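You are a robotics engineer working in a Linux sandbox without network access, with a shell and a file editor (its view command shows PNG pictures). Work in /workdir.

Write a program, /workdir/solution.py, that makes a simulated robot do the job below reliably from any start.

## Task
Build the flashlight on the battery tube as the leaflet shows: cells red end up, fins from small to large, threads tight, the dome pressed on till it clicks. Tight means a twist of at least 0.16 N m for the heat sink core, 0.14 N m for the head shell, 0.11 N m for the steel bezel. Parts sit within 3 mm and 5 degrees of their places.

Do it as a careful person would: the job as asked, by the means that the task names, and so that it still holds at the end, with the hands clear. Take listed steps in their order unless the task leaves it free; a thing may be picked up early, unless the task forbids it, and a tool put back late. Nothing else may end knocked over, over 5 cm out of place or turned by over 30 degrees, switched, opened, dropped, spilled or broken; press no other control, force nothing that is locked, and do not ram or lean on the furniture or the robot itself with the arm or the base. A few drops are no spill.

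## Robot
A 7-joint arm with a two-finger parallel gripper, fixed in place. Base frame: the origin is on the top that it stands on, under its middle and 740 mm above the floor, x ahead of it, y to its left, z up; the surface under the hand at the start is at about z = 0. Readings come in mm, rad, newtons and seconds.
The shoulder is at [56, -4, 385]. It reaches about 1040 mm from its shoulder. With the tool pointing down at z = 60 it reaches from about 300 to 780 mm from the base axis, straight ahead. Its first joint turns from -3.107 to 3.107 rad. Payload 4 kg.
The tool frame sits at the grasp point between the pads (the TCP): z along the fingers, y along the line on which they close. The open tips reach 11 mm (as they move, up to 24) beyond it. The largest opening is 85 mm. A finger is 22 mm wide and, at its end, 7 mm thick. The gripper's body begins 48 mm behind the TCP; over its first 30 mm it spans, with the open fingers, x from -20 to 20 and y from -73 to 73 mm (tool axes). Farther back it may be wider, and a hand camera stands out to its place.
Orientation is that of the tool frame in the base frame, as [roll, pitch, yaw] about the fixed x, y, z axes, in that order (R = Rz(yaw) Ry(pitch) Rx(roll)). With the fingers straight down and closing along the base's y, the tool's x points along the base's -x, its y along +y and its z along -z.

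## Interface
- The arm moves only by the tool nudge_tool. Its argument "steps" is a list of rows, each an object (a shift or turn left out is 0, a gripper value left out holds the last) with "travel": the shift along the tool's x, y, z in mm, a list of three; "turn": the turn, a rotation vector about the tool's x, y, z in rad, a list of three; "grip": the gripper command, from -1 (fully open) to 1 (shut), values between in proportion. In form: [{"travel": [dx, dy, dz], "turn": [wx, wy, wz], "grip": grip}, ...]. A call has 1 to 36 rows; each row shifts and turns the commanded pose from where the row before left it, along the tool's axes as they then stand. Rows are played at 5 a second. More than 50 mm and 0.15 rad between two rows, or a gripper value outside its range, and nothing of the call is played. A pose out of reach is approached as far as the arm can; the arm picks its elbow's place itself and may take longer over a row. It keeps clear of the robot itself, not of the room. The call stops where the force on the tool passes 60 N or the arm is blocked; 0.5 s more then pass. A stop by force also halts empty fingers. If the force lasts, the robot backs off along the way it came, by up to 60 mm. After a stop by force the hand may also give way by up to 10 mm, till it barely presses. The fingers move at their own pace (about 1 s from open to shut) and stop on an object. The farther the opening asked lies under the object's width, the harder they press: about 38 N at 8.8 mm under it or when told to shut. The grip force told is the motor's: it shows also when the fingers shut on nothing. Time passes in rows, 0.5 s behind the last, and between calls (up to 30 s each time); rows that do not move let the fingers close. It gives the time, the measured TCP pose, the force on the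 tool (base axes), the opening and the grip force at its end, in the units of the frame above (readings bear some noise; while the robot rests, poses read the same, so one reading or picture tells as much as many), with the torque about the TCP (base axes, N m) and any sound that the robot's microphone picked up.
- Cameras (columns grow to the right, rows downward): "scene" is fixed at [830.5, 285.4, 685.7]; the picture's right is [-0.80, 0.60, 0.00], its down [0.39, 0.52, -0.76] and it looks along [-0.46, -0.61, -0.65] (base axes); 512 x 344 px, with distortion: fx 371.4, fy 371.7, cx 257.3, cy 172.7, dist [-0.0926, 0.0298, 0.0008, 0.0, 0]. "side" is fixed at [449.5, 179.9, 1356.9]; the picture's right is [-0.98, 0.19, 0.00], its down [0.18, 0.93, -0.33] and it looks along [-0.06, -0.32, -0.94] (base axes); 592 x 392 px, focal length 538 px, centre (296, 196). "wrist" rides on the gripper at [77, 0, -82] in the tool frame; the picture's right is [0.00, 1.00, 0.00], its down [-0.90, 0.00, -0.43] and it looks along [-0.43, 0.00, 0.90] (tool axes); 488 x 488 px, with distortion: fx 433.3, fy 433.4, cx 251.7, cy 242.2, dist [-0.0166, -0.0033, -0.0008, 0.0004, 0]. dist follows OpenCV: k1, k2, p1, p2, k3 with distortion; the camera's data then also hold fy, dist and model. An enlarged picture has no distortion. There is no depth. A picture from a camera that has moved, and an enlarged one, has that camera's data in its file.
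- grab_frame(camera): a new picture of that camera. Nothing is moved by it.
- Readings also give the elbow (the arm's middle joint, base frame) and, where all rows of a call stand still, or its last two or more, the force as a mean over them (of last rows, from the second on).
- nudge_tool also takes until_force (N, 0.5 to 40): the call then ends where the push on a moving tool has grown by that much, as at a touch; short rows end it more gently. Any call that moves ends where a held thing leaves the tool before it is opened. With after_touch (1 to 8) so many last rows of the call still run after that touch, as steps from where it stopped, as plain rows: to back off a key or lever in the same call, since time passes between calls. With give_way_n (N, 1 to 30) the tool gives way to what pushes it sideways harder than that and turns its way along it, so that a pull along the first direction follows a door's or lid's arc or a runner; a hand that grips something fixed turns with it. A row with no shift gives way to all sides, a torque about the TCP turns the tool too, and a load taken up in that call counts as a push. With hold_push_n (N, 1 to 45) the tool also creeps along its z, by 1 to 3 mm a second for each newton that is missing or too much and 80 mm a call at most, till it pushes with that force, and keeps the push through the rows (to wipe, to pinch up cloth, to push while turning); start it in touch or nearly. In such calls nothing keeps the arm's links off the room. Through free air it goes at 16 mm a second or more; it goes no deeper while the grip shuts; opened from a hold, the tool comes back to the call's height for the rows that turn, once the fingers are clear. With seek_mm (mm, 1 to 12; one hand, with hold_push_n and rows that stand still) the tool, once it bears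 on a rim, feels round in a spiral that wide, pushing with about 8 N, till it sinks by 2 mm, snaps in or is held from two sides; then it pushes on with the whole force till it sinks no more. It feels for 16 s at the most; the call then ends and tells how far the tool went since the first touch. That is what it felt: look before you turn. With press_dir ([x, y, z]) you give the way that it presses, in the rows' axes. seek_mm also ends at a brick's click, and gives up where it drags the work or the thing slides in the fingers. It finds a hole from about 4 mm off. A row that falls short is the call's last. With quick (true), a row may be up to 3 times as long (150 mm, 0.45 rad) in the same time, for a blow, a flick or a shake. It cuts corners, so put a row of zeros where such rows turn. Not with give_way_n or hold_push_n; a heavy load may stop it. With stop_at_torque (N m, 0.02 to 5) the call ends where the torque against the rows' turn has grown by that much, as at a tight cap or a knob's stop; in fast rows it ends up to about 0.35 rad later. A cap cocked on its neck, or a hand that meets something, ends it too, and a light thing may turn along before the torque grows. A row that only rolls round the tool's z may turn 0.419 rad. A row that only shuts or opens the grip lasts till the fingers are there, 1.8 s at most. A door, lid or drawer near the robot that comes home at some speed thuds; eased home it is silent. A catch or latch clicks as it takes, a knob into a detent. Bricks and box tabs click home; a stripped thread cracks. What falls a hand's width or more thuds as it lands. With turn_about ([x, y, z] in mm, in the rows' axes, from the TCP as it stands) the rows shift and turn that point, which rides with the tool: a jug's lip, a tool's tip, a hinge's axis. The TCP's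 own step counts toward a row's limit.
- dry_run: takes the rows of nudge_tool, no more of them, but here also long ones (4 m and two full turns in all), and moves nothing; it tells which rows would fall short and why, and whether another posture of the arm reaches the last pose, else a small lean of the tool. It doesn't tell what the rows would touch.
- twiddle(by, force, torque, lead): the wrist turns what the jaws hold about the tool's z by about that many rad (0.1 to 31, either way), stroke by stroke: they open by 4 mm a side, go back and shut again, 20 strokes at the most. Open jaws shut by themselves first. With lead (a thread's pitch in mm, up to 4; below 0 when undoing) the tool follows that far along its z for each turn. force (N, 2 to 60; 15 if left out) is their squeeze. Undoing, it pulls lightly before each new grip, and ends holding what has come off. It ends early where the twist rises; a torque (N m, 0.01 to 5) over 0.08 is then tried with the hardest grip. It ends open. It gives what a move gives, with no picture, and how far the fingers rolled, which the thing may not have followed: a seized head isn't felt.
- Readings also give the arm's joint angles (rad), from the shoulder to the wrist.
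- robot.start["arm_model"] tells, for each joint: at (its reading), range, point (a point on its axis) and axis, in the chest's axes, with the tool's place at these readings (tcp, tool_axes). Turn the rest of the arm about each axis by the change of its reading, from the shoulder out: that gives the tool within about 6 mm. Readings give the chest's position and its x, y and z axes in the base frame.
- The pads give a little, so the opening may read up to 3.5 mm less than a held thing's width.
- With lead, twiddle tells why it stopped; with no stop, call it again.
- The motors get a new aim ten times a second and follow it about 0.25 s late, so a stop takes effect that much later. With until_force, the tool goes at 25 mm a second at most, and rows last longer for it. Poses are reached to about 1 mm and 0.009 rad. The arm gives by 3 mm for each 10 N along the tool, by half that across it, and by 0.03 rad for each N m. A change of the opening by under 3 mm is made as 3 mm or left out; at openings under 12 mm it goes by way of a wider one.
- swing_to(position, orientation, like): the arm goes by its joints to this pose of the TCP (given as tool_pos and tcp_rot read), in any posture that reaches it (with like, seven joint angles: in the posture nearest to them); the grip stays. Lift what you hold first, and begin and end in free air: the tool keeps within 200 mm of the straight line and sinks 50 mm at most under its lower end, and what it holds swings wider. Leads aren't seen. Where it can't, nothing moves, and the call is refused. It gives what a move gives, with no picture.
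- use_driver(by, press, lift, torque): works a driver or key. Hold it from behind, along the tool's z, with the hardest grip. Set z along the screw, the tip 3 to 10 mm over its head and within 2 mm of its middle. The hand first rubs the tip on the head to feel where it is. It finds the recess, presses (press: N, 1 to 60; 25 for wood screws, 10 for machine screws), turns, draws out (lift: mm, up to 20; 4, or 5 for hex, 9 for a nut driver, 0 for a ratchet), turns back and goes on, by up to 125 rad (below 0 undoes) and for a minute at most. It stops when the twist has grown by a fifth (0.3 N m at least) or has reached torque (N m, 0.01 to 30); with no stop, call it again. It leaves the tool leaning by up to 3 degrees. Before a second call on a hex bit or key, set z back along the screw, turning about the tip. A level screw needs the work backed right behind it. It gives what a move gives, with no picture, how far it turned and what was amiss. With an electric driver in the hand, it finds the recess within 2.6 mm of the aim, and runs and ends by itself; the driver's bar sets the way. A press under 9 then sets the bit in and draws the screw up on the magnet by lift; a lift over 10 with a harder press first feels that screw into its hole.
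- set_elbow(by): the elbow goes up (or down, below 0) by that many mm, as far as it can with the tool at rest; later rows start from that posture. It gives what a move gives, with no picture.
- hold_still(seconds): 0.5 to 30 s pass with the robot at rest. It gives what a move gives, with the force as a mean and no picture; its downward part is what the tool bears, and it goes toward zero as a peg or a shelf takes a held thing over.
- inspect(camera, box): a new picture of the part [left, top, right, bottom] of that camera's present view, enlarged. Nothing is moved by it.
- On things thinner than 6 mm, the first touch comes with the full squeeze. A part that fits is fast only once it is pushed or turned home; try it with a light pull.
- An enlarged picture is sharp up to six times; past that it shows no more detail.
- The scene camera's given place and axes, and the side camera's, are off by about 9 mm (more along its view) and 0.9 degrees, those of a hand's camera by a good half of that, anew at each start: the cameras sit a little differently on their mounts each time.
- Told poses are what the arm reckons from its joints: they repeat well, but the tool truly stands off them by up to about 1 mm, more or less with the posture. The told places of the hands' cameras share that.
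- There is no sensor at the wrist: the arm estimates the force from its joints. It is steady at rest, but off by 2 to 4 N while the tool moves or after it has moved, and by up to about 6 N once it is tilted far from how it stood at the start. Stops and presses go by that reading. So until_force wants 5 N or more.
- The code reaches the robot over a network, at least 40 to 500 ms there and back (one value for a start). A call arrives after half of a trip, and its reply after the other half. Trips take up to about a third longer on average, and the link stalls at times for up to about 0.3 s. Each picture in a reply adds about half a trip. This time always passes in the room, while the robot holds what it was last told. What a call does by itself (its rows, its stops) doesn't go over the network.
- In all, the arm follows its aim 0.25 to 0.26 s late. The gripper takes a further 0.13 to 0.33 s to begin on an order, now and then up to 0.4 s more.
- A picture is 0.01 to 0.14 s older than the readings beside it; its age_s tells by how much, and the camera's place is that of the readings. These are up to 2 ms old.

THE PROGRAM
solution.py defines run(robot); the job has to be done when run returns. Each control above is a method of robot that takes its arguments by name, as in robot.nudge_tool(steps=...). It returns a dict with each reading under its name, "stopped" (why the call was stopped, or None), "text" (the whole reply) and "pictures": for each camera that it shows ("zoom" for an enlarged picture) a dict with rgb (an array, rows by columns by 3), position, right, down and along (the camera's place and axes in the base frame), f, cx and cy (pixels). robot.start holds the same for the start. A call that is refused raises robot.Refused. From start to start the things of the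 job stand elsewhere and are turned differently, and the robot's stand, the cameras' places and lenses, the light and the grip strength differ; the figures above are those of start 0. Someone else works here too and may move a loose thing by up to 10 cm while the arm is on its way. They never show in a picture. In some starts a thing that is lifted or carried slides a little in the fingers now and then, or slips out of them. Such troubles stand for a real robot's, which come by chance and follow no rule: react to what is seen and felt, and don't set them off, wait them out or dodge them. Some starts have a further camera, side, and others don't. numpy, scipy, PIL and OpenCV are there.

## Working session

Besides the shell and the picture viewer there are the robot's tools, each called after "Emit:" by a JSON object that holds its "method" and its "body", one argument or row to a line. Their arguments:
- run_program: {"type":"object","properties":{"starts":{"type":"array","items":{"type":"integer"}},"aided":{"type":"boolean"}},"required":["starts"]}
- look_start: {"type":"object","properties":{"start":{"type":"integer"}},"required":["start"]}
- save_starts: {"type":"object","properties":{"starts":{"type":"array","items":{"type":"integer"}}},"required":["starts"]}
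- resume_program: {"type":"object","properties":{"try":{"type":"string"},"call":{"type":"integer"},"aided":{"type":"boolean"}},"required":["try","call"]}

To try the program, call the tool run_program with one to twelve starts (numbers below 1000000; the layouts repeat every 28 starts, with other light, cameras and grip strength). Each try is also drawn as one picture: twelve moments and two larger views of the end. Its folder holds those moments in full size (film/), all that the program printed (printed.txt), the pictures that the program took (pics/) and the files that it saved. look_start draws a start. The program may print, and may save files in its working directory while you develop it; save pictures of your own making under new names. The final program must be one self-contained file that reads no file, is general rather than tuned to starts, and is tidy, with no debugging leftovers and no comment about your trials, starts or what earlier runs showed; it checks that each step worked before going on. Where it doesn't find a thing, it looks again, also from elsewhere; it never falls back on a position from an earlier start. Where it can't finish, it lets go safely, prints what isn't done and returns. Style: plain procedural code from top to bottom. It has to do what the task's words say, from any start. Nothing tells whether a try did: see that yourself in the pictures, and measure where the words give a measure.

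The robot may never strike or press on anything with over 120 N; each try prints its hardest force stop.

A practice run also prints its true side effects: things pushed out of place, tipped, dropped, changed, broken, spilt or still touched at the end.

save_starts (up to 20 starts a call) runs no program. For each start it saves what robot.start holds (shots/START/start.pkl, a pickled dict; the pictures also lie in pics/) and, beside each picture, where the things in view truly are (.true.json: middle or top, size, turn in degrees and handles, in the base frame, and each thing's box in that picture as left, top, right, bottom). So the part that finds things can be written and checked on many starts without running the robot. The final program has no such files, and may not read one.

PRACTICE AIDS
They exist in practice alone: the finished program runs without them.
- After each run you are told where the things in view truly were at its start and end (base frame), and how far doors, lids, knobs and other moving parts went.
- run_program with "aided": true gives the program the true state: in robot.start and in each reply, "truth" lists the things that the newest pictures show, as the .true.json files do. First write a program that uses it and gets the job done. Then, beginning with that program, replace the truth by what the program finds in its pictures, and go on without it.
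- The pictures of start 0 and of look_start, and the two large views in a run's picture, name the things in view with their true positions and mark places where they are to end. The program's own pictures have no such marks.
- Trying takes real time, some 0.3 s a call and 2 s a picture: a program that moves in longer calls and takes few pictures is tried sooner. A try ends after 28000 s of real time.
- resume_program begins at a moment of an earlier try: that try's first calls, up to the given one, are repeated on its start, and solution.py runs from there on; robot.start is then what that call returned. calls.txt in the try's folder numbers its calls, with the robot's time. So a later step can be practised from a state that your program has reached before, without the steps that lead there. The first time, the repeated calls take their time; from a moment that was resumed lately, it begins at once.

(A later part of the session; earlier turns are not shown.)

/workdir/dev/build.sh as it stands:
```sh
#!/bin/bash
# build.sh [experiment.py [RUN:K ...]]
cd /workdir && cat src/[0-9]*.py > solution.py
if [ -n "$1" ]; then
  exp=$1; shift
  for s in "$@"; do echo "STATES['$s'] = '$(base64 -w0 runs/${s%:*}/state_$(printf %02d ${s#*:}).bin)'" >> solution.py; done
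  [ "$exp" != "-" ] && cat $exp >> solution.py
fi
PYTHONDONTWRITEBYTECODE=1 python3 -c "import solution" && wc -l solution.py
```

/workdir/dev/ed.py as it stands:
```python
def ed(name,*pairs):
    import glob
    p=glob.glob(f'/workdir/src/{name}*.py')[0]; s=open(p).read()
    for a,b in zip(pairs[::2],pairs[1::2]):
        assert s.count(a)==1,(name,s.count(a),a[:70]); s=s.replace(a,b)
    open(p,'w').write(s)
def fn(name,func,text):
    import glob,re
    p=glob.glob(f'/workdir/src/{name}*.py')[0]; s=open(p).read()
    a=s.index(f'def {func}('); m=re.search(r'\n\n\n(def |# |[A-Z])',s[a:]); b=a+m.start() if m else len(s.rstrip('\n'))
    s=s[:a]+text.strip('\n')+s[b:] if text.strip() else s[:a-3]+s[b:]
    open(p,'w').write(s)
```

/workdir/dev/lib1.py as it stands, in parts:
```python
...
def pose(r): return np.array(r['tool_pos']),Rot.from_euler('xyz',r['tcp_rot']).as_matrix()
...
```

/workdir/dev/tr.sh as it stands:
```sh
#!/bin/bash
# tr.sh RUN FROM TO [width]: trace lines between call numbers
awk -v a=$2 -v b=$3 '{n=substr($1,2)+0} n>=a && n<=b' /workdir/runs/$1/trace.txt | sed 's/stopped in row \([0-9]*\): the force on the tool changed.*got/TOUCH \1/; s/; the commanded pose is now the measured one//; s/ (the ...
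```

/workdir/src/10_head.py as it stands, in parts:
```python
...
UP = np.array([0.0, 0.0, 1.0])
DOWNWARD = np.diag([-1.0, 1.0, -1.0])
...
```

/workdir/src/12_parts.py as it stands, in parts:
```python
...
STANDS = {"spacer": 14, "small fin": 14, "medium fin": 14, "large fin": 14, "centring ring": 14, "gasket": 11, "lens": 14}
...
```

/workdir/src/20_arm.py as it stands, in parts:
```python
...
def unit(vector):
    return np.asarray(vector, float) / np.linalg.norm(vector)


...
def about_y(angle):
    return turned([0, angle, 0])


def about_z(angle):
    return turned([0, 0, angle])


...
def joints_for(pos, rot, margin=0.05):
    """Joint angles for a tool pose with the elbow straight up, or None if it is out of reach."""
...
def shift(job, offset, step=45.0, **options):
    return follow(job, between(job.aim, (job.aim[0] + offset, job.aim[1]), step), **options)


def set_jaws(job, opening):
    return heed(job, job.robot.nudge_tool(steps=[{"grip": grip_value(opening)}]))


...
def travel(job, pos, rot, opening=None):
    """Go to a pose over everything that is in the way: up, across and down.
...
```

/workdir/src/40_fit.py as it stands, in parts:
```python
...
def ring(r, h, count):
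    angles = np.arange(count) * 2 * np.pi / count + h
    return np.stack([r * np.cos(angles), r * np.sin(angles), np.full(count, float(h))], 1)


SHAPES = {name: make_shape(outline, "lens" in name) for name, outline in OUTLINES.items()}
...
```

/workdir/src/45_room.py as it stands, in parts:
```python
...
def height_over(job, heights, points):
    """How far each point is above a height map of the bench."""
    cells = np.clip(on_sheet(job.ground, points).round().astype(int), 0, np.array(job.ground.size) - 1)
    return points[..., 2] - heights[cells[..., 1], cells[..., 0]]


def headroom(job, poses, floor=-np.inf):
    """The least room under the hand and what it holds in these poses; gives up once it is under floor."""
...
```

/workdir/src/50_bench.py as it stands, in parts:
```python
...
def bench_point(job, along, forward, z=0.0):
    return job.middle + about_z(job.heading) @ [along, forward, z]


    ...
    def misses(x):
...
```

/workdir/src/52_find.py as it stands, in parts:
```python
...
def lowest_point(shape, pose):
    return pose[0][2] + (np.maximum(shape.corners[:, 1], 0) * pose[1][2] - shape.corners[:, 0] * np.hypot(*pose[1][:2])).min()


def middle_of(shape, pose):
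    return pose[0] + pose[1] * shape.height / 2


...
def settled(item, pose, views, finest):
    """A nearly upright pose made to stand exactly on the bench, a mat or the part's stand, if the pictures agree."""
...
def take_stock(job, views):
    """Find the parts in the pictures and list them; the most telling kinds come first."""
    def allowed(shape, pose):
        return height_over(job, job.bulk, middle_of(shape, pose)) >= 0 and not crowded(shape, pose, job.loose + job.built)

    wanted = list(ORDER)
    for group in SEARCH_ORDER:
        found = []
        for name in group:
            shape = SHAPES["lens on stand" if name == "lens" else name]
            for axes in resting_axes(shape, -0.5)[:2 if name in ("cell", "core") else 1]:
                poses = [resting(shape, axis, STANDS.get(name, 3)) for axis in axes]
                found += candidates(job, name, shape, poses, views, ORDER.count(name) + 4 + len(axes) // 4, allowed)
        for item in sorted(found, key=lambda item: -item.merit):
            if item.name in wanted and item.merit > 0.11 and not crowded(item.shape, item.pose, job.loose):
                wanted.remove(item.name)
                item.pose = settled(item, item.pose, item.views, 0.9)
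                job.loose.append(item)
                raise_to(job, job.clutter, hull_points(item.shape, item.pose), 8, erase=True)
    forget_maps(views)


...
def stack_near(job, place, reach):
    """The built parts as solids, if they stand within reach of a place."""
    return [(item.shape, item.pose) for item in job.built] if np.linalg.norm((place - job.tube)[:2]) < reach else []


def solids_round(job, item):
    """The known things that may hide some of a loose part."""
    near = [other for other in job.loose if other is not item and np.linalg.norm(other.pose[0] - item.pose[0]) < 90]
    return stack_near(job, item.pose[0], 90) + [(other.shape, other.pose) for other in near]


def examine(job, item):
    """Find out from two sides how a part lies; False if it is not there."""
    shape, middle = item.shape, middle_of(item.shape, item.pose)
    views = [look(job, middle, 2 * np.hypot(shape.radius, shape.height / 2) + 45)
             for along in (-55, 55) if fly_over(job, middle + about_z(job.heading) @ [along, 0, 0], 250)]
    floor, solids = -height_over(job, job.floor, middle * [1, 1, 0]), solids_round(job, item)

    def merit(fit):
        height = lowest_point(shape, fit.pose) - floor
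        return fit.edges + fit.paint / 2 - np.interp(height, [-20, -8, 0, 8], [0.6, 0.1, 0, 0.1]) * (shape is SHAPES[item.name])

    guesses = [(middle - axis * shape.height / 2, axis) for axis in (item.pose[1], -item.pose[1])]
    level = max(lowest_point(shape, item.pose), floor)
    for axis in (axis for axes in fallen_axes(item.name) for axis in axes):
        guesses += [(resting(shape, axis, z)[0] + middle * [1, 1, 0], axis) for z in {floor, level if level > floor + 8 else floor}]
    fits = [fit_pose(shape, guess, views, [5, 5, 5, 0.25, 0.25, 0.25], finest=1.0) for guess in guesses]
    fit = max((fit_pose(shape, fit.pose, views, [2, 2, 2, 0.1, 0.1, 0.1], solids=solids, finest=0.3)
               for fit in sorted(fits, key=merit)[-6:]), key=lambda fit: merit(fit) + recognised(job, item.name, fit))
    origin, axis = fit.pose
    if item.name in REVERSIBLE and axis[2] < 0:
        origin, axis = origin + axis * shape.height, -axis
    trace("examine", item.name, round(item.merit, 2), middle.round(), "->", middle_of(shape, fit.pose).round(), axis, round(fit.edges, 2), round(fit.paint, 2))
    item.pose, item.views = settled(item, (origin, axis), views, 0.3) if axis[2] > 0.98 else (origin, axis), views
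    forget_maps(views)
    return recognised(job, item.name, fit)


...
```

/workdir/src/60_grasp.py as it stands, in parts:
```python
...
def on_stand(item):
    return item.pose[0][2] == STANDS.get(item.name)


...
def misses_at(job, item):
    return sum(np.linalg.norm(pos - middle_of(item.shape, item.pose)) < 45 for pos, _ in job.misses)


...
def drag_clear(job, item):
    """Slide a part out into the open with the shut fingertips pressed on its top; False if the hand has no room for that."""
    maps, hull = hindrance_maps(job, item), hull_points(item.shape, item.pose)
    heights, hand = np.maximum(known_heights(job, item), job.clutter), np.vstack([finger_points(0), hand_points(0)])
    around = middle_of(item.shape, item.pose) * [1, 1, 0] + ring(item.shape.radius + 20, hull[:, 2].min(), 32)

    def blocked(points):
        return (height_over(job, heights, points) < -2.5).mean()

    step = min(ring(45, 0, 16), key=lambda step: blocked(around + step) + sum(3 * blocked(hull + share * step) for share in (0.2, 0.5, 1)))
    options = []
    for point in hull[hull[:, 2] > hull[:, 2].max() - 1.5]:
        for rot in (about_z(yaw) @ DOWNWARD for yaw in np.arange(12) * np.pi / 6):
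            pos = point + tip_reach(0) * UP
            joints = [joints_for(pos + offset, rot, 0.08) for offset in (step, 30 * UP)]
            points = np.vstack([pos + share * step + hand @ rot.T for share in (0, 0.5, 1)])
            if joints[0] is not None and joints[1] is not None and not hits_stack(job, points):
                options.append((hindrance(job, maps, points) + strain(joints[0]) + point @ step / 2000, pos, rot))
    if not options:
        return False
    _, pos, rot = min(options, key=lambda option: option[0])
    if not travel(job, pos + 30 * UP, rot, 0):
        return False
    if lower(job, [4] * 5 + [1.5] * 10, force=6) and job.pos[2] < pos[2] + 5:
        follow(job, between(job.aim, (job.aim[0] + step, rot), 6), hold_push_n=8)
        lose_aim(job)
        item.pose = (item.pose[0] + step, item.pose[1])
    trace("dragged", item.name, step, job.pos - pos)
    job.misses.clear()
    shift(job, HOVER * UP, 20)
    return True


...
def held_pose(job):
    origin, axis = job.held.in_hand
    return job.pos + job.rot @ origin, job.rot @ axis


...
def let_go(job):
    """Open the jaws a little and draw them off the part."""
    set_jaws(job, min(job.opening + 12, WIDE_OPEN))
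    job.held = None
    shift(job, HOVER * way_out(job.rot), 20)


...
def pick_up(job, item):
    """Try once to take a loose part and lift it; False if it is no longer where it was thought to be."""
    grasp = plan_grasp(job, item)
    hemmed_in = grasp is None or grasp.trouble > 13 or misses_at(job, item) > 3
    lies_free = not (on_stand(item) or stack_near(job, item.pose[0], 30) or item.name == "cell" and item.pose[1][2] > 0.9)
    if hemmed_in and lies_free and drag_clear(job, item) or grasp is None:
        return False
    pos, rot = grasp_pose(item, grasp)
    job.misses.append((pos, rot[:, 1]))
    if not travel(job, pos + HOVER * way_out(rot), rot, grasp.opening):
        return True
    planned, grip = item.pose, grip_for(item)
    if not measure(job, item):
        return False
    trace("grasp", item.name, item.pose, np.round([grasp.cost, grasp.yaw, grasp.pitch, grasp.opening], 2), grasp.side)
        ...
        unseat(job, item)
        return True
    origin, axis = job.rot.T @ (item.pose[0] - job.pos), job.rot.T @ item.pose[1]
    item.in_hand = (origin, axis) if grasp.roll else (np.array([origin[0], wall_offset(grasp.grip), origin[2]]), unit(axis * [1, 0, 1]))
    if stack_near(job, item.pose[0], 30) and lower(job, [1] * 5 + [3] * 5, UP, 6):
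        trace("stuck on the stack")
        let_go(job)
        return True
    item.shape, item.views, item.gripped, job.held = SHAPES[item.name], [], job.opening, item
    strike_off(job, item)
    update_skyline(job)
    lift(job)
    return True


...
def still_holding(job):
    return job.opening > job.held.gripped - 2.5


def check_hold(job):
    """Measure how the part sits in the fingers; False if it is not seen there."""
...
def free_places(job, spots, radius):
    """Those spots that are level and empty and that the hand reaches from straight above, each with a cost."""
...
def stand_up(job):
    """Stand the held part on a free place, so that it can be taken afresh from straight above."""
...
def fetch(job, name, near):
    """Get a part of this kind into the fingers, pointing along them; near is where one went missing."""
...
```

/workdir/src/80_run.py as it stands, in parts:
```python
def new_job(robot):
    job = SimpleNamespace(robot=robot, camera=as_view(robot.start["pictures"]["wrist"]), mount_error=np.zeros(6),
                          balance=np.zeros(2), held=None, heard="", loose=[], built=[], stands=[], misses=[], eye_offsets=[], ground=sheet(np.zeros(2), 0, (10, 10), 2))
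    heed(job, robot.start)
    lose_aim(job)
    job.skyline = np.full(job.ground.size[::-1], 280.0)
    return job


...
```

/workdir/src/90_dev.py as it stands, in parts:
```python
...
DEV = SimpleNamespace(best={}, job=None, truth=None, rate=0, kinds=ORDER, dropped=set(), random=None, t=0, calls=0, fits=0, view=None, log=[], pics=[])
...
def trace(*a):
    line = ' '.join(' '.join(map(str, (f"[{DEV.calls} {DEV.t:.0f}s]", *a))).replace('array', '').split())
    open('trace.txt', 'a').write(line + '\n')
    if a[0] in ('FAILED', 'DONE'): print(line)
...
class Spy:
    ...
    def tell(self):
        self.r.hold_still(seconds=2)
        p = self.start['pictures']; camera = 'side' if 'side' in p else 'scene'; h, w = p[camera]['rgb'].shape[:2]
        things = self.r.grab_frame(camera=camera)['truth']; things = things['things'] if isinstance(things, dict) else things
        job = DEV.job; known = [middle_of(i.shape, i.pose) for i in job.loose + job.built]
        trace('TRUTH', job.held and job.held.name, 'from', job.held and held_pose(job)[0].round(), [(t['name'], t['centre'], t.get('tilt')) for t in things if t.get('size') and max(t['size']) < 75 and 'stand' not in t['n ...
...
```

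View /workdir/dev/a.png

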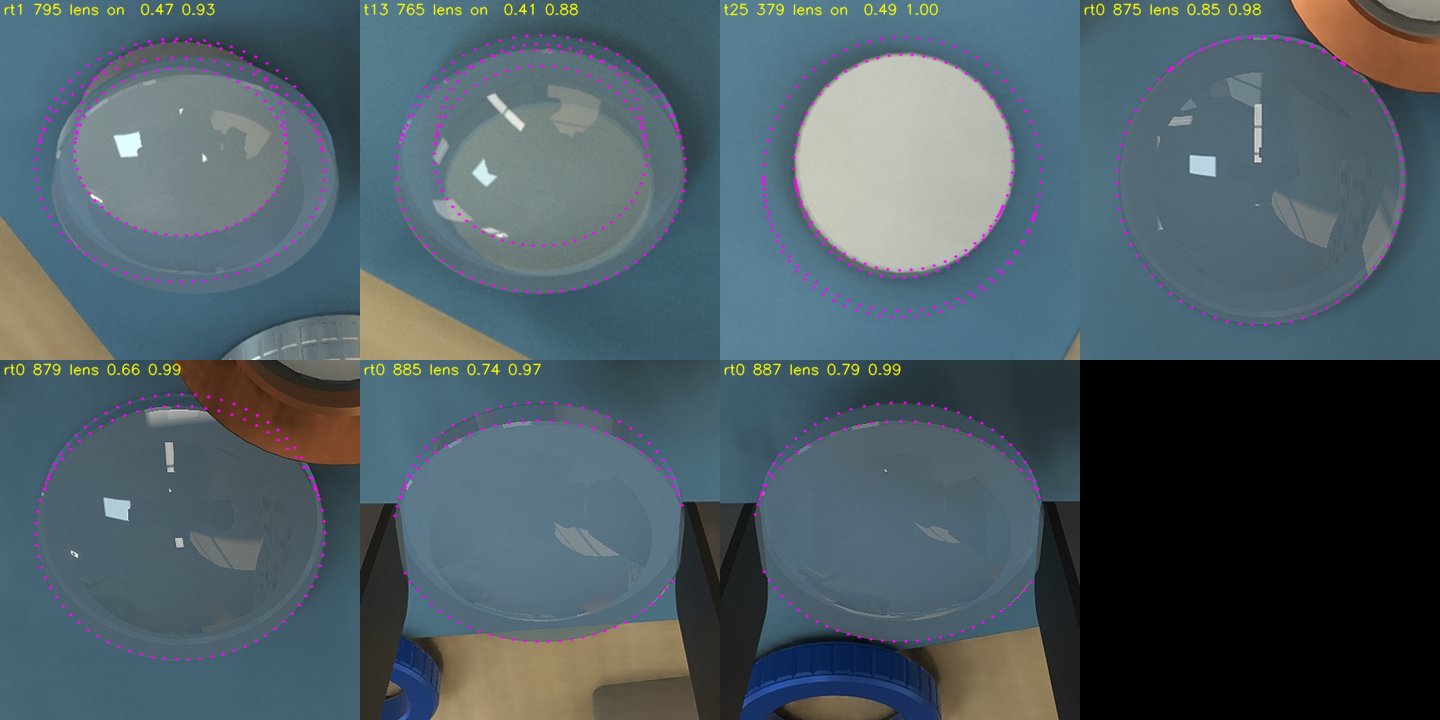

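```bash
cd /workdir && cat > dev/e1.py <<'EOF'
from ed import *
ed('52', '''                item.pose = settled(item, item.pose, item.views, 0.9)
''', '''                item.pose, item.shape = settled(item, item.pose, item.views, 0.9), SHAPES[item.name]
''', '''    shape, middle = item.shape, middle_of(item.shape, item.pose)
    views = [look''', '''    shape, middle = SHAPES[item.name], middle_of(item.shape, item.pose)
    floor = -height_over(job, job.floor, middle * [1, 1, 0]) if item.shape is shape else STANDS[item.name]
    item.shape, solids = shape, solids_round(job, item)
    views = [look''', '''    floor, solids = -height_over(job, job.floor, middle * [1, 1, 0]), solids_round(job, item)
''', '', ' * (shape is SHAPES[item.name])', '')
ed('60', 'item.shape, item.views, item.gripped, job.held = SHAPES[item.name], [], job.opening, item', 'item.views, item.gripped, job.held = [], job.opening, item',
'''    step = min(ring(45, 0, 16), key=lambda step: blocked(around + step) + sum(3 * blocked(hull + share * step) for share in (0.2, 0.5, 1)))
''', '''    step = min(ring(45, 0, 16), key=lambda step: blocked(around + step) + sum(3 * blocked(hull + share * step) for share in (0.2, 0.5, 1))
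               + 0.3 * sum(unit(step) @ unit(other) > 0.6 for other in job.drags))
    job.drags.append(step)
''', '''    hemmed_in = grasp is None or grasp.trouble > 13 or misses_at(job, item) > 3
    lies_free = not (on_stand(item) or stack_near(job, item.pose[0], 30) or item.name == "cell" and item.pose[1][2] > 0.9)
    if hemmed_in and lies_free and drag_clear(job, item) or grasp is None:
''', '''    hemmed_in = grasp is None or grasp.trouble > 13 and not job.drags or misses_at(job, item) > 2
    slides = lowest_point(item.shape, item.pose) < 3.5 and not (item.name == "cell" and item.pose[1][2] > 0.9)
    if hemmed_in and slides and drag_clear(job, item) or grasp is None:
''', '''    job.misses.clear()
    note_stand''', '''    job.misses, job.drags = [], []
    note_stand''', '"""Slide a part out into the open with', '"""Slide a part over the bare bench into the open, with', ' the shut fingertips pressed on its top; False if the hand has no room for that."""', ' the shut fingertips on its top; False if the hand has no room."""')
ed('80', 'misses=[], ', 'misses=[], drags=[], ')
EOF
dev/py dev/e1.py && cat > exp/flip.py <<'EOF'
KINDS = ['board', 'pill', 'lens', 'dome', 'bezel', 'shell', 'reflector']
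_styles = grasp_styles
def toss(job, name):
    global grasp_styles
    r = DEV.random
    item = [i for i in job.loose if i.name == name][0]
    grasp_styles = lambda item: [(0, name, np.radians(p), 0, None) for p in (-50, 50)]
    try:
        for _ in range(3):
            if not job.held: pick_up(job, item)
    finally: grasp_styles = _styles
    if not job.held: return trace('no pick', name)
    spots = [bench_point(job, a, f) for a in range(-240, 301, 30) for f in range(-60, 241, 30)]
    places = free_places(job, spots, 40)[:15]
    for _ in range(200):
        rot = about_z(r.uniform(0, 6.28)) @ DOWNWARD @ about_y(-np.sign(job.held.in_hand[1][0]) * 1.5)
        pos = places[r.integers(len(places))][1] + 135 * UP
        if (rot @ job.held.in_hand[1])[2] > 0: rot = rot @ about_y(3.0 * np.sign(job.held.in_hand[1][0]))
        j = joints_for(pos, rot, 0.15)
        if j is not None and abs(j[4]) < 1.1 and headroom(job, [(pos, rot)]) > -30 and travel(job, pos, rot): break
    if not still_holding(job): return
    trace('toss', name, held_pose(job))
    set_jaws(job, min(job.opening + 15, 85)); job.robot.hold_still(seconds=1); job.robot.tell(); job.held = None
    shift(job, 80 * UP)
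def build(job):
    job.seat = job.tube + 81 * UP
    for name in KINDS:
        try:
            toss(job, name)
            fetch(job, name, job.pos if not [i for i in job.loose if i.name == name] and not job.held else None)
            check_hold(job); trace('---- checkpoint recovered', name)
            stand_up(job)
        except RuntimeError as e:
            trace('FAILED', e)
            if job.held: let_go(job)
    p = job.robot.grab_frame(camera='side' if 'side' in job.robot.start['pictures'] else 'scene')
    t = p['truth']; trace('END', [(x['name'], x.get('tilt')) for x in (t['things'] if isinstance(t, dict) else t) if x.get('tilt')])
EOF
dev/build.sh exp/flip.py
```

```text
1912 solution.py
```

Emit:
{"method": "run_program", "body": {
  "starts": [0,25],
  "aided": true
}}

```text
start 0: the program ran to its end; ended at 1253 s after 770 calls; force stops 0; side effects: none; picture: runs/043_start0/film.png
truly, at the start (base frame, mm): yellow cell middle [406.0, -414.0, 38.0], turned -177.0 degrees; yellow cell middle [358.0, -417.0, 38.0], turned -137.0 degrees; yellow cell middle [270.0, -89.0, 33.0], turned -133.0 degrees; driver board middle [635.0, -105.0, 7.0], turned 36.0 degrees; dimmer ring middle [444.0, -323.0, 9.0], turned -33.0 degrees; spacer ring middle [669.0, -257.0, 17.0], turned 179.0 degrees; small copper fin middle [584.0, -337.0, 18.0], turned 179.0 degrees; spacer ring middle [668.0, -339.0, 17.0], turned 179.0 degrees; medium copper fin middle [583.0, -419.0, 18.0], turned 179.0 degrees; spacer ring middle [667.0, -421.0, 17.0], turned 179.0 degrees; large copper fin middle [585.0, -255.0, 18.0], turned 179.0 degrees; led pill middle [367.0, -155.0, 7.0], turned 94.0 degrees; reflector middle [30.0, -422.0, 22.0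], turned 156.0 degrees; glow gasket middle [135.0, -333.0, 15.0], turned -180.0 degrees; domed lens middle [135.0, -251.0, 19.0], turned -180.0 degrees; heat sink core middle [503.0, -205.0, 25.0], turned 106.0 degrees
truly, at the end (base frame, mm): yellow cell middle [406.0, -414.0, 38.0], turned -177.0 degrees; yellow cell middle [358.0, -417.0, 38.0], turned -137.0 degrees; yellow cell middle [270.0, -89.0, 33.0], turned -133.0 degrees; driver board middle [458.0, -93.0, 7.0], turned -59.0 degrees; dimmer ring middle [444.0, -323.0, 9.0], turned -33.0 degrees; spacer ring middle [669.0, -257.0, 17.0], turned 179.0 degrees; small copper fin middle [586.0, -339.0, 18.0], turned 177.0 degrees; spacer ring middle [668.0, -339.0, 17.0], turned 179.0 degrees; medium copper fin middle [583.0, -419.0, 18.0], turned 179.0 degrees; spacer ring middle [667.0, -421.0, 17.0], turned 179.0 degrees; large copper fin middle [586.0, -254.0, 18.0], turned 179.0 degrees; led pill middle [188.0, -392.0, 13.0], turned -124.0 degrees; centring ring middle [219.0, -333.0, 17.0], turned -180.0 degrees; reflector middle [518.0, -361.0, 22.0], turned 146.0 degrees; glow gasket middle [135.0, -333.0, 15.0], turned -180.0 degrees; domed lens middle [578.0, -92.0, 5.0], turned -8.0 degrees
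[756 1254s] DONE

start 25: the program ran to its end; ended at 1966 s after 1207 calls; force stops 0; side effects: none; picture: runs/043_start25/film.png
truly, at the start (base frame, mm): yellow cell middle [461.0, -263.0, 33.0], turned -175.0 degrees; yellow cell middle [411.0, -239.0, 33.0], turned 70.0 degrees; yellow cell middle [291.0, -33.0, 33.0], turned 122.0 degrees; driver board middle [786.0, -199.0, 7.0], turned 12.0 degrees; dimmer ring middle [531.0, -233.0, 11.0], turned -180.0 degrees; spacer ring middle [699.0, -151.0, 17.0], turned -180.0 degrees; small copper fin middle [615.0, -233.0, 18.0], turned -180.0 degrees; spacer ring middle [699.0, -233.0, 17.0], turned -180.0 degrees; medium copper fin middle [615.0, -315.0, 18.0], turned -180.0 degrees; spacer ring middle [699.0, -315.0, 17.0], turned -180.0 degrees; large copper fin middle [615.0, -151.0, 18.0], turned -180.0 degrees; led pill middle [351.0, -237.0, 7.0], turned -11.0 degrees; centring ring middle [269.0, -233.0, 17.0], turned -180.0 degrees; reflector middle [-2.0, -189.0, 16.0], turned -25.0 degrees; glow gasket middle [185.0, -233.0, 15.0], turned -180.0 degrees; domed lens middle [185.0, -151.0, 19.0], turned -180.0 degrees
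truly, at the end (base frame, mm): yellow cell middle [461.0, -263.0, 33.0], turned -175.0 degrees; yellow cell middle [412.0, -239.0, 33.0], turned 71.0 degrees; yellow cell middle [291.0, -33.0, 33.0], turned 122.0 degrees; driver board middle [502.0, 6.0, 7.0], turned -123.0 degrees; dimmer ring middle [531.0, -233.0, 11.0], turned -180.0 degrees; spacer ring middle [699.0, -151.0, 17.0], turned -180.0 degrees; small copper fin middle [615.0, -233.0, 18.0], turned -180.0 degrees; spacer ring middle [699.0, -233.0, 17.0], turned -180.0 degrees; medium copper fin middle [615.0, -315.0, 18.0], turned -180.0 degrees; spacer ring middle [699.0, -315.0, 17.0], turned -180.0 degrees; large copper fin middle [615.0, -151.0, 18.0], turned -180.0 degrees; led pill middle [539.0, -52.0, 7.0], turned 83.0 degrees; centring ring middle [269.0, -233.0, 17.0], turned -180.0 degrees; reflector middle [779.0, -22.0, 16.0], turned -1.0 degrees; glow gasket middle [185.0, -233.0, 15.0], turned -180.0 degrees; domed lens middle [478.0, -52.0, 5.0], turned 153.0 degrees
[1044 1713s] FAILED the bezel could not be picked up
[1195 1966s] DONE
```

```bash
cd /workdir && cat > dev/tq.sh <<'EOF'
#!/bin/bash
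# tq.sh RUN FROM TO [width]: only the unusual trace lines
dev/tr.sh $1 $2 $3 400 | grep -v "lined up\|\] posture\|in hand.* 0\.[6-9][0-9]* [01]\.[0-9]*$\|\] closed\|measure .* 0\.[6-9][0-9]* [01]\.[0-9]* [0-4]\.[0-9]$\|calibrate\|pockets\|heard: thud\|\] search\|\] toss\|DEV: the held\|\] fell short\|twiddle\|\] lowered\|\] press\|heard: snap" | sed 's/^\[\([0-9]*\) [0-9]*s\]/\1/; s/\[ /[/g; s/\. / /g; s/\.\]/]/g; s/ ,/,/g' | cut -c1-${4:-130}
EOF
chmod +x dev/tq.sh; for s in 0 25; do echo == $s; dev/tq.sh 043_start$s 80 2000 | awk '!/examine/ || $(NF-1)>0.55' | head -85; done
```

```text
== 0
80 stock [] 20
87 grasp board ([632.78, -104.43, 0 ], [0., 0., 1]) [0.72 3.14 0.87 37.2 ] None
101 TRUTH board from [214 -375 152] [('driver board', [226.0, -367.0, 13.0], 0)]
114 examine board 0.43 [227 -367 12] -> [226 -367 13] [0 0 1] 0.85 0.71
120 grasp board ([225.71, -366.67, 6 ], [0., 0., 1]) [0.01 3.14 0 37.2 ] None
126 ---- checkpoint recovered board
133 stood board ([457.95, -91.58, -0.45], [0., -0., 1]) [458.01 -91.49 0 ]
142 grasp pill ([366.12, -154.21, 0 ], [0., 0., 1]) [1.01 1.05 0.87 44 ] None
164 tight way 28 [-0.11 -1.73 22.9 ]
174 TRUTH pill from [394 -150 146] [('led pill', [350.0, -213.0, 8.0], 160)]
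189 examine pill 0.5 [350 -212 9] -> [350 -213 7] [-0.02 -0.34 -0.94] 0.86 0.93
200 grasp pill ([349.86, -211.1, 13.94], [-0.02, -0.34, -0.94]) [21.73 3.4 -2.36 44 ] (-0.2, np.float64(9.778174593052022))
214 stood pill ([578.57, -83.86, 13.54], [-0, -1, -0.07]) [578.01 -91.59 0 ]
222 measure pill 0.03 0.0 5.6
222 measure pill 0.03 0.0 6.3
237 examine pill 0.25 [576 -78 7] -> [576 -77 12] [-0.05 -1 -0.02] 0.66 0.96
245 grasp pill ([576.16, -69.36, 13.47], [-0.05, -1, -0 ]) [5.43 3.14 1.01 44 ] (0.4, 10.5)
258 stood pill ([187.16, -391.42, 12.56], [-0., 0., 1]) [187.75 -391.26 6 ]
270 grasp pill ([186.97, -390.32, 6 ], [0., 0., 1]) [0.01 2.88 0 44 ] None
276 ---- checkpoint recovered pill
280 stood pill ([187.99, -391.52, 6.3 ], [0., 0., 1]) [187.75 -391.26 6 ]
289 grasp lens ([135.18, -250.66, 14 ], [0., 0., 1]) [2.02 4.19 0.87 65.2 ] None
382 TRUTH lens from [566 -101 137] [('domed lens', [488.0, -78.0, 7.0], 3)]
404 examine lens 0.56 [488 -78 7] -> [487 -78 4] [0.14 -0.04 0.99] 0.75 0.95
412 grasp lens ([488.86, -77.08, 6 ], [0., 0., 1]) [0.49 3.67 0.12 65.2 ] None
417 missed None [-0.21 -0.88 -0.02]
424 measure lens 0.86 0.98 5.9
424 grasp lens ([488.12, -82.45, 3.16], [0.06, 0.03, 1 ]) [1.61 1.05 -0.12 65.2 ] None
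429 missed None [0.74 0.44 3.65]
434 grasp lens ([488.84, -80.39, 0 ], [0., 0., 1]) [1.36 2.62 0.12 65.2 ] None
440 ---- checkpoint recovered lens
445 stood lens ([577.73, -91.95, 0.88], [-0., -0., 1]) [578.01 -91.59 0 ]
458 grasp dome ([-46.97, -453.76, 0 ], [0., 0., 1]) [1.34 2.36 0.87 66 ] None
482 TRUTH dome from [357 -120 149] []
513 examine dome 0.56 [396 -19 18] -> [396 -19 15] [0.04 0.02 1 ] 0.75 0.7
519 grasp dome ([395.17, -19.47, 0 ], [0., 0., 1]) [0 3.14 0 66 ] None
525 ---- checkpoint recovered dome
530 stood dome ([398.18, -150.75, 0.17], [-0., 0., 1]) [397.95 -151.44 0 ]
540 grasp bezel ([50.88, -250.45, 6 ], [0., 0., 1]) [2.03 1.57 0.87 77.2 ] None
553 TRUTH bezel from [245 -268 155] []
567 examine bezel 0.52 [215 -273 22] -> [214 -273 20] [-0.01 0 -1 ] 0.78 0.97
579 grasp bezel ([214.42, -273.58, 36.01], [-0.01, 0, -1 ]) [16.42 2.36 -1.95 77.2 ] (0.45, np.float64(6.120672527575032))
596 stood bezel ([80.64, -304.29, 32.67], [-0.85, 0.23, 0.47]) [67.83 -301.15 6 ]
603 measure bezel 0.17 0.65 8.1
603 measure bezel 0.23 0.7 9.6
616 examine bezel 0.5 [108 -314 28] -> [108 -313 29] [-0.23 0.16 0.96] 0.82 1.0
621 grasp bezel ([111.09, -315.71, 14.89], [-0.23, 0.16, 0.96]) [2.43 0 -0.12 77.2 ] None
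632 stood bezel ([67.74, -301.51, 6.56], [0., -0., 1]) [67.83 -301.15 6 ]
638 grasp bezel ([67.75, -301.25, 6 ], [0., 0., 1]) [0.05 3.4 0 77.2 ] None
644 ---- checkpoint recovered bezel
648 stood bezel ([67.98, -301.88, 6.59], [-0., -0., 1]) [67.83 -301.15 6 ]
656 grasp shell ([249.98, -195.03, 4.07], [-0, 0.15, 0.99]) [1.52 4.45 -0.87 75.4 ] None
660 grasp shell ([249.99, -195.13, 3.9 ], [0, 0.16, 0.99]) [0.63 6.02 -0.87 75.4 ] None
671 TRUTH shell from [663 -142 153] []
684 examine shell 0.24 [719 -163 17] -> [719 -163 19] [0 -0.01 1 ] 0.75 0.2
688 grasp shell ([718.79, -163.52, 0 ], [0., 0., 1]) [0 3.14 0 75.4 ] None
694 ---- checkpoint recovered shell
698 stood shell ([638.42, -152.26, -0.03], [-0., 0., 1]) [637.95 -151.65 0 ]
708 grasp reflector ([29.17, -421.67, 6 ], [0., 0., 1]) [1.34 4.71 -0.87 65.8 ] None
721 TRUTH reflector from [558 -308 167] [('reflector', [570.0, -299.0, 25.0], 16)]
735 examine reflector 0.54 [570 -299 24] -> [570 -299 25] [-0.28 -0.03 0.96] 0.85 0.85
741 grasp reflector ([573.64, -298.48, 9.83], [-0.28, -0.03, 0.96]) [0.2 0 0 65.8] None
747 ---- checkpoint recovered reflector
752 stood reflector ([517.66, -361.51, 6.09], [0., 0., 1]) [517.77 -361.54 6 ]
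755 END [('dimmer ring', 9), ('heat sink core', 106)]
755 ---- checkpoint 0 cell cpu 100
756 DONE
== 25
85 stock [('shell', 0.25), ('core', 0.23)] 20
94 grasp board ([786.83, -199.74, 0 ], [0., 0., 1]) [0.72 3.14 0.87 37.2 ] None
109 TRUTH board from [599 -44 146] [('driver board', [698.0, -62.0, 7.0], 180)]
124 examine board 0.35 [699 -62 9] -> [699 -62 8] [-0 -0.02 -1 ] 0.85 0.84
134 grasp board ([698.55, -62.09, 14.57], [-0.01, -0.02, -1 ]) [17.74 0 -2.18 59.2 ] (0.1, np.float64(8.309340799861507))
147 stood board ([513.77, 12.98, 20.34], [-0.7, -0.69, 0.19]) [508.95 7.84 0 ]
154 measure board 0.06 0.18 1.7
154 measure board 0.11 0.25 14.1
165 examine board 0.55 [530 28 6] -> [529 27 7] [-0 0 1] 0.91 0.88
169 grasp board ([528.89, 26.76, 0 ], [0., 0., 1]) [0 3.14 0 37.2 ] None
175 ---- checkpoint recovered board
179 stood board ([509.42, 7.76, -0.3 ], [0., -0., 1]) [508.95 7.84 0 ]
188 dragged pill [41.57 -17.22 0 ] [40.95 -17.64 0.6 ]
190 no way -425 [393.53 -268 88.19]
197 grasp pill ([391.58, -255.09, 0 ], [0., 0., 1]) [48.72 3.14 -0.87 44 ] None
199 missed TOUCH 3 [1.45 -0.13 58.61]
200 no pick pill
206 measure pill 0.87 0.0 5.3
206 measure pill 0.91 0.0 5.5
219 examine pill 0.48 [394 -255 8] -> [393 -255 8] [0 0 1] 0.86 0.96
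228 dragged pill [-41.57 17.22 0 ] [-38.85 16.24 0.5 ]
242 examine pill 0.44 [355 -239 8] -> [354 -239 7] [0 0.01 1 ] 0.92 0.99
251 grasp pill ([353.92, -238.31, 0 ], [0., 0., 1]) [3.01 1.57 0.12 44 ] None
257 ---- checkpoint recovered pill
265 stood pill ([538.95, -52.21, 0.18], [-0., -0., 1]) [539.01 -52.13 0 ]
274 grasp lens ([185.82, -150.63, 12.5 ], [-0.03, -0.01, 1 ]) [0.99 1.57 0.87 65.2 ] None
295 TRUTH lens from [619 -36 144] [('domed lens', [422.0, 64.0, 5.0], 180)]
309 examine lens 0.6 [423 64 10] -> [423 64 7] [-0.04 -0.01 -1 ] 0.87 1.0
320 grasp lens ([422.84, 64.11, 10.54], [-0.07, -0.02, -1 ]) [16.53 1.57 -1.95 65.2 ] (-0.2, np.float64(6.120672527575032))
332 in hand lens [0 0.06 -0.07] [-0.92 -0 0.39] 0.55 0.78
334 stood lens ([481.5, -47.98, 21.93], [-0.46, -0.8, 0.38]) [479.01 -52.19 0 ]
341 measure lens 0.59 0.99 18.7
341 measure lens 0.69 0.99 20.7
354 examine lens 0.45 [497 -27 2] -> [496 -27 7] [-0.03 -0.03 1 ] 0.81 0.95
361 grasp lens ([495.54, -26.85, 1.86], [-0.02, -0.05, 1 ]) [6.57 4.97 -0.38 65.2 ] None
373 stood lens ([479.14, -52.11, 0.55], [-0., -0., 1]) [479.01 -52.19 0 ]
379 grasp lens ([478.97, -52.51, 0 ], [0., 0., 1]) [0.03 3.4 0 65.2 ] None
385 ---- checkpoint recovered lens
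390 stood lens ([478.9, -52.64, 0.98], [0., 0., 1]) [479.01 -52.19 0 ]
399 grasp dome ([109.09, -236.31, 6 ], [0., 0., 1]) [0.72 2.09 -0.87 66 ] None
414 TRUTH dome from [239 -300 156] []
425 examine dome 0.56 [271 -294 29] -> [271 -294 23] [0.01 0.02 -1 ] 0.73 0.97
433 grasp dome ([270.29, -294.67, 38.74], [0, 0.01, -1 ]) [17.4 4.45 -2.06 66 ] (0.6, np.float64(7.1641871906448005))
448 stood dome ([224.41, -296.69, 26.55], [0.9, 0.24, 0.36]) [239.23 -292.42 6 ]
457 measure dome 0.88 0.96 16.6
457 measure dome 0.88 0.96 16.7
470 examine dome 0.62 [198 -304 22] -> [197 -304 22] [0.01 0 1 ] 0.87 0.96
476 grasp dome ([196.96, -304.13, 6 ], [0., 0., 1]) [0.02 3.14 0 66 ] None
482 ---- checkpoint recovered dome
486 stood dome ([239.18, -292.54, 6.07], [0., -0., 1]) [239.23 -292.42 6 ]
494 grasp bezel ([313.29, -157.58, 5.36], [0.19, -0, 0.98]) [4.31 0.79 -0.87 77.2 ] None
506 TRUTH bezel from [742 -64 150] []
519 examine bezel 0.54 [726 -42 16] -> [726 -43 16] [-0.01 -0 -1 ] 0.71 1.0
527 grasp bezel ([724.89, -42.3, 29.87], [-0.01, -0, -1 ]) [19.89 1.57 -2.36 77.2 ] (0.6, np.float64(9.778174593052022))
540 in hand bezel [-0.43 0.06 -0.12] [-0.71 0 0.71] 0.59 0.22
542 stood bezel ([591.22, 21.09, 30.2 ], [0.5, -0.86, 0.08]) [598.95 7.92 0 ]
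550 measure bezel 0.08 0.0 4.2
550 measure bezel 0.07 0.0 4.3
622 measure bezel 0.15 0.35 8.3
622 measure bezel 0.18 0.38 9.3
671 measure bezel 0.08 0.6 10.0
671 measure bezel 0.14 0.36 8.2
702 measure bezel 0.1 0.43 4.8
702 measure bezel 0.19 0.61 18.8
720 tight way 27 [1.78 0.4 4.56]
721 measure bezel 0.09 0.63 8.9
721 measure bezel 0.12 0.44 8.0
799 examine bezel 0.13 [266 -393 35] -> [266 -402 103] [-0 0.99 -0.14] 0.77 1.0
808 measure bezel 0.13 0.98 7.9
808 measure bezel 0.13 0.94 4.6
830 examine bezel 0.31 [418 -363 35] -> [419 -360 35] [0 -1 0.07] 0.57 1.0
836 measure bezel 0.17 0.34 6.0
836 measure bezel 0.17 0.35 5.7
962 measure bezel 0.1 0.4 2.5
962 measure bezel 0.19 0.67 17.8
1033 examine bezel 0.14 [272 -388 37] -> [269 -392 59] [-0 -1 -0.05] 0.65 1.0
1034 no way -701 [268.71 -406.67 127.28]
1034 no way -259 [268.72 -398.32 126.47]
1034 no way -640 [234.5 -405.71 118.13]
1034 no way -649 [302.41 -399.16 117.56]
1034 no way -330 [235.13 -397.36 117.48]
1034 no way -701 [268.71 -406.67 127.28]
1034 no way -259 [268.72 -398.32 126.47]
1034 no way -280 [268.71 -402.12 134.67]
1038 tight way 40 [0.87 0.15 17.2 ]
```

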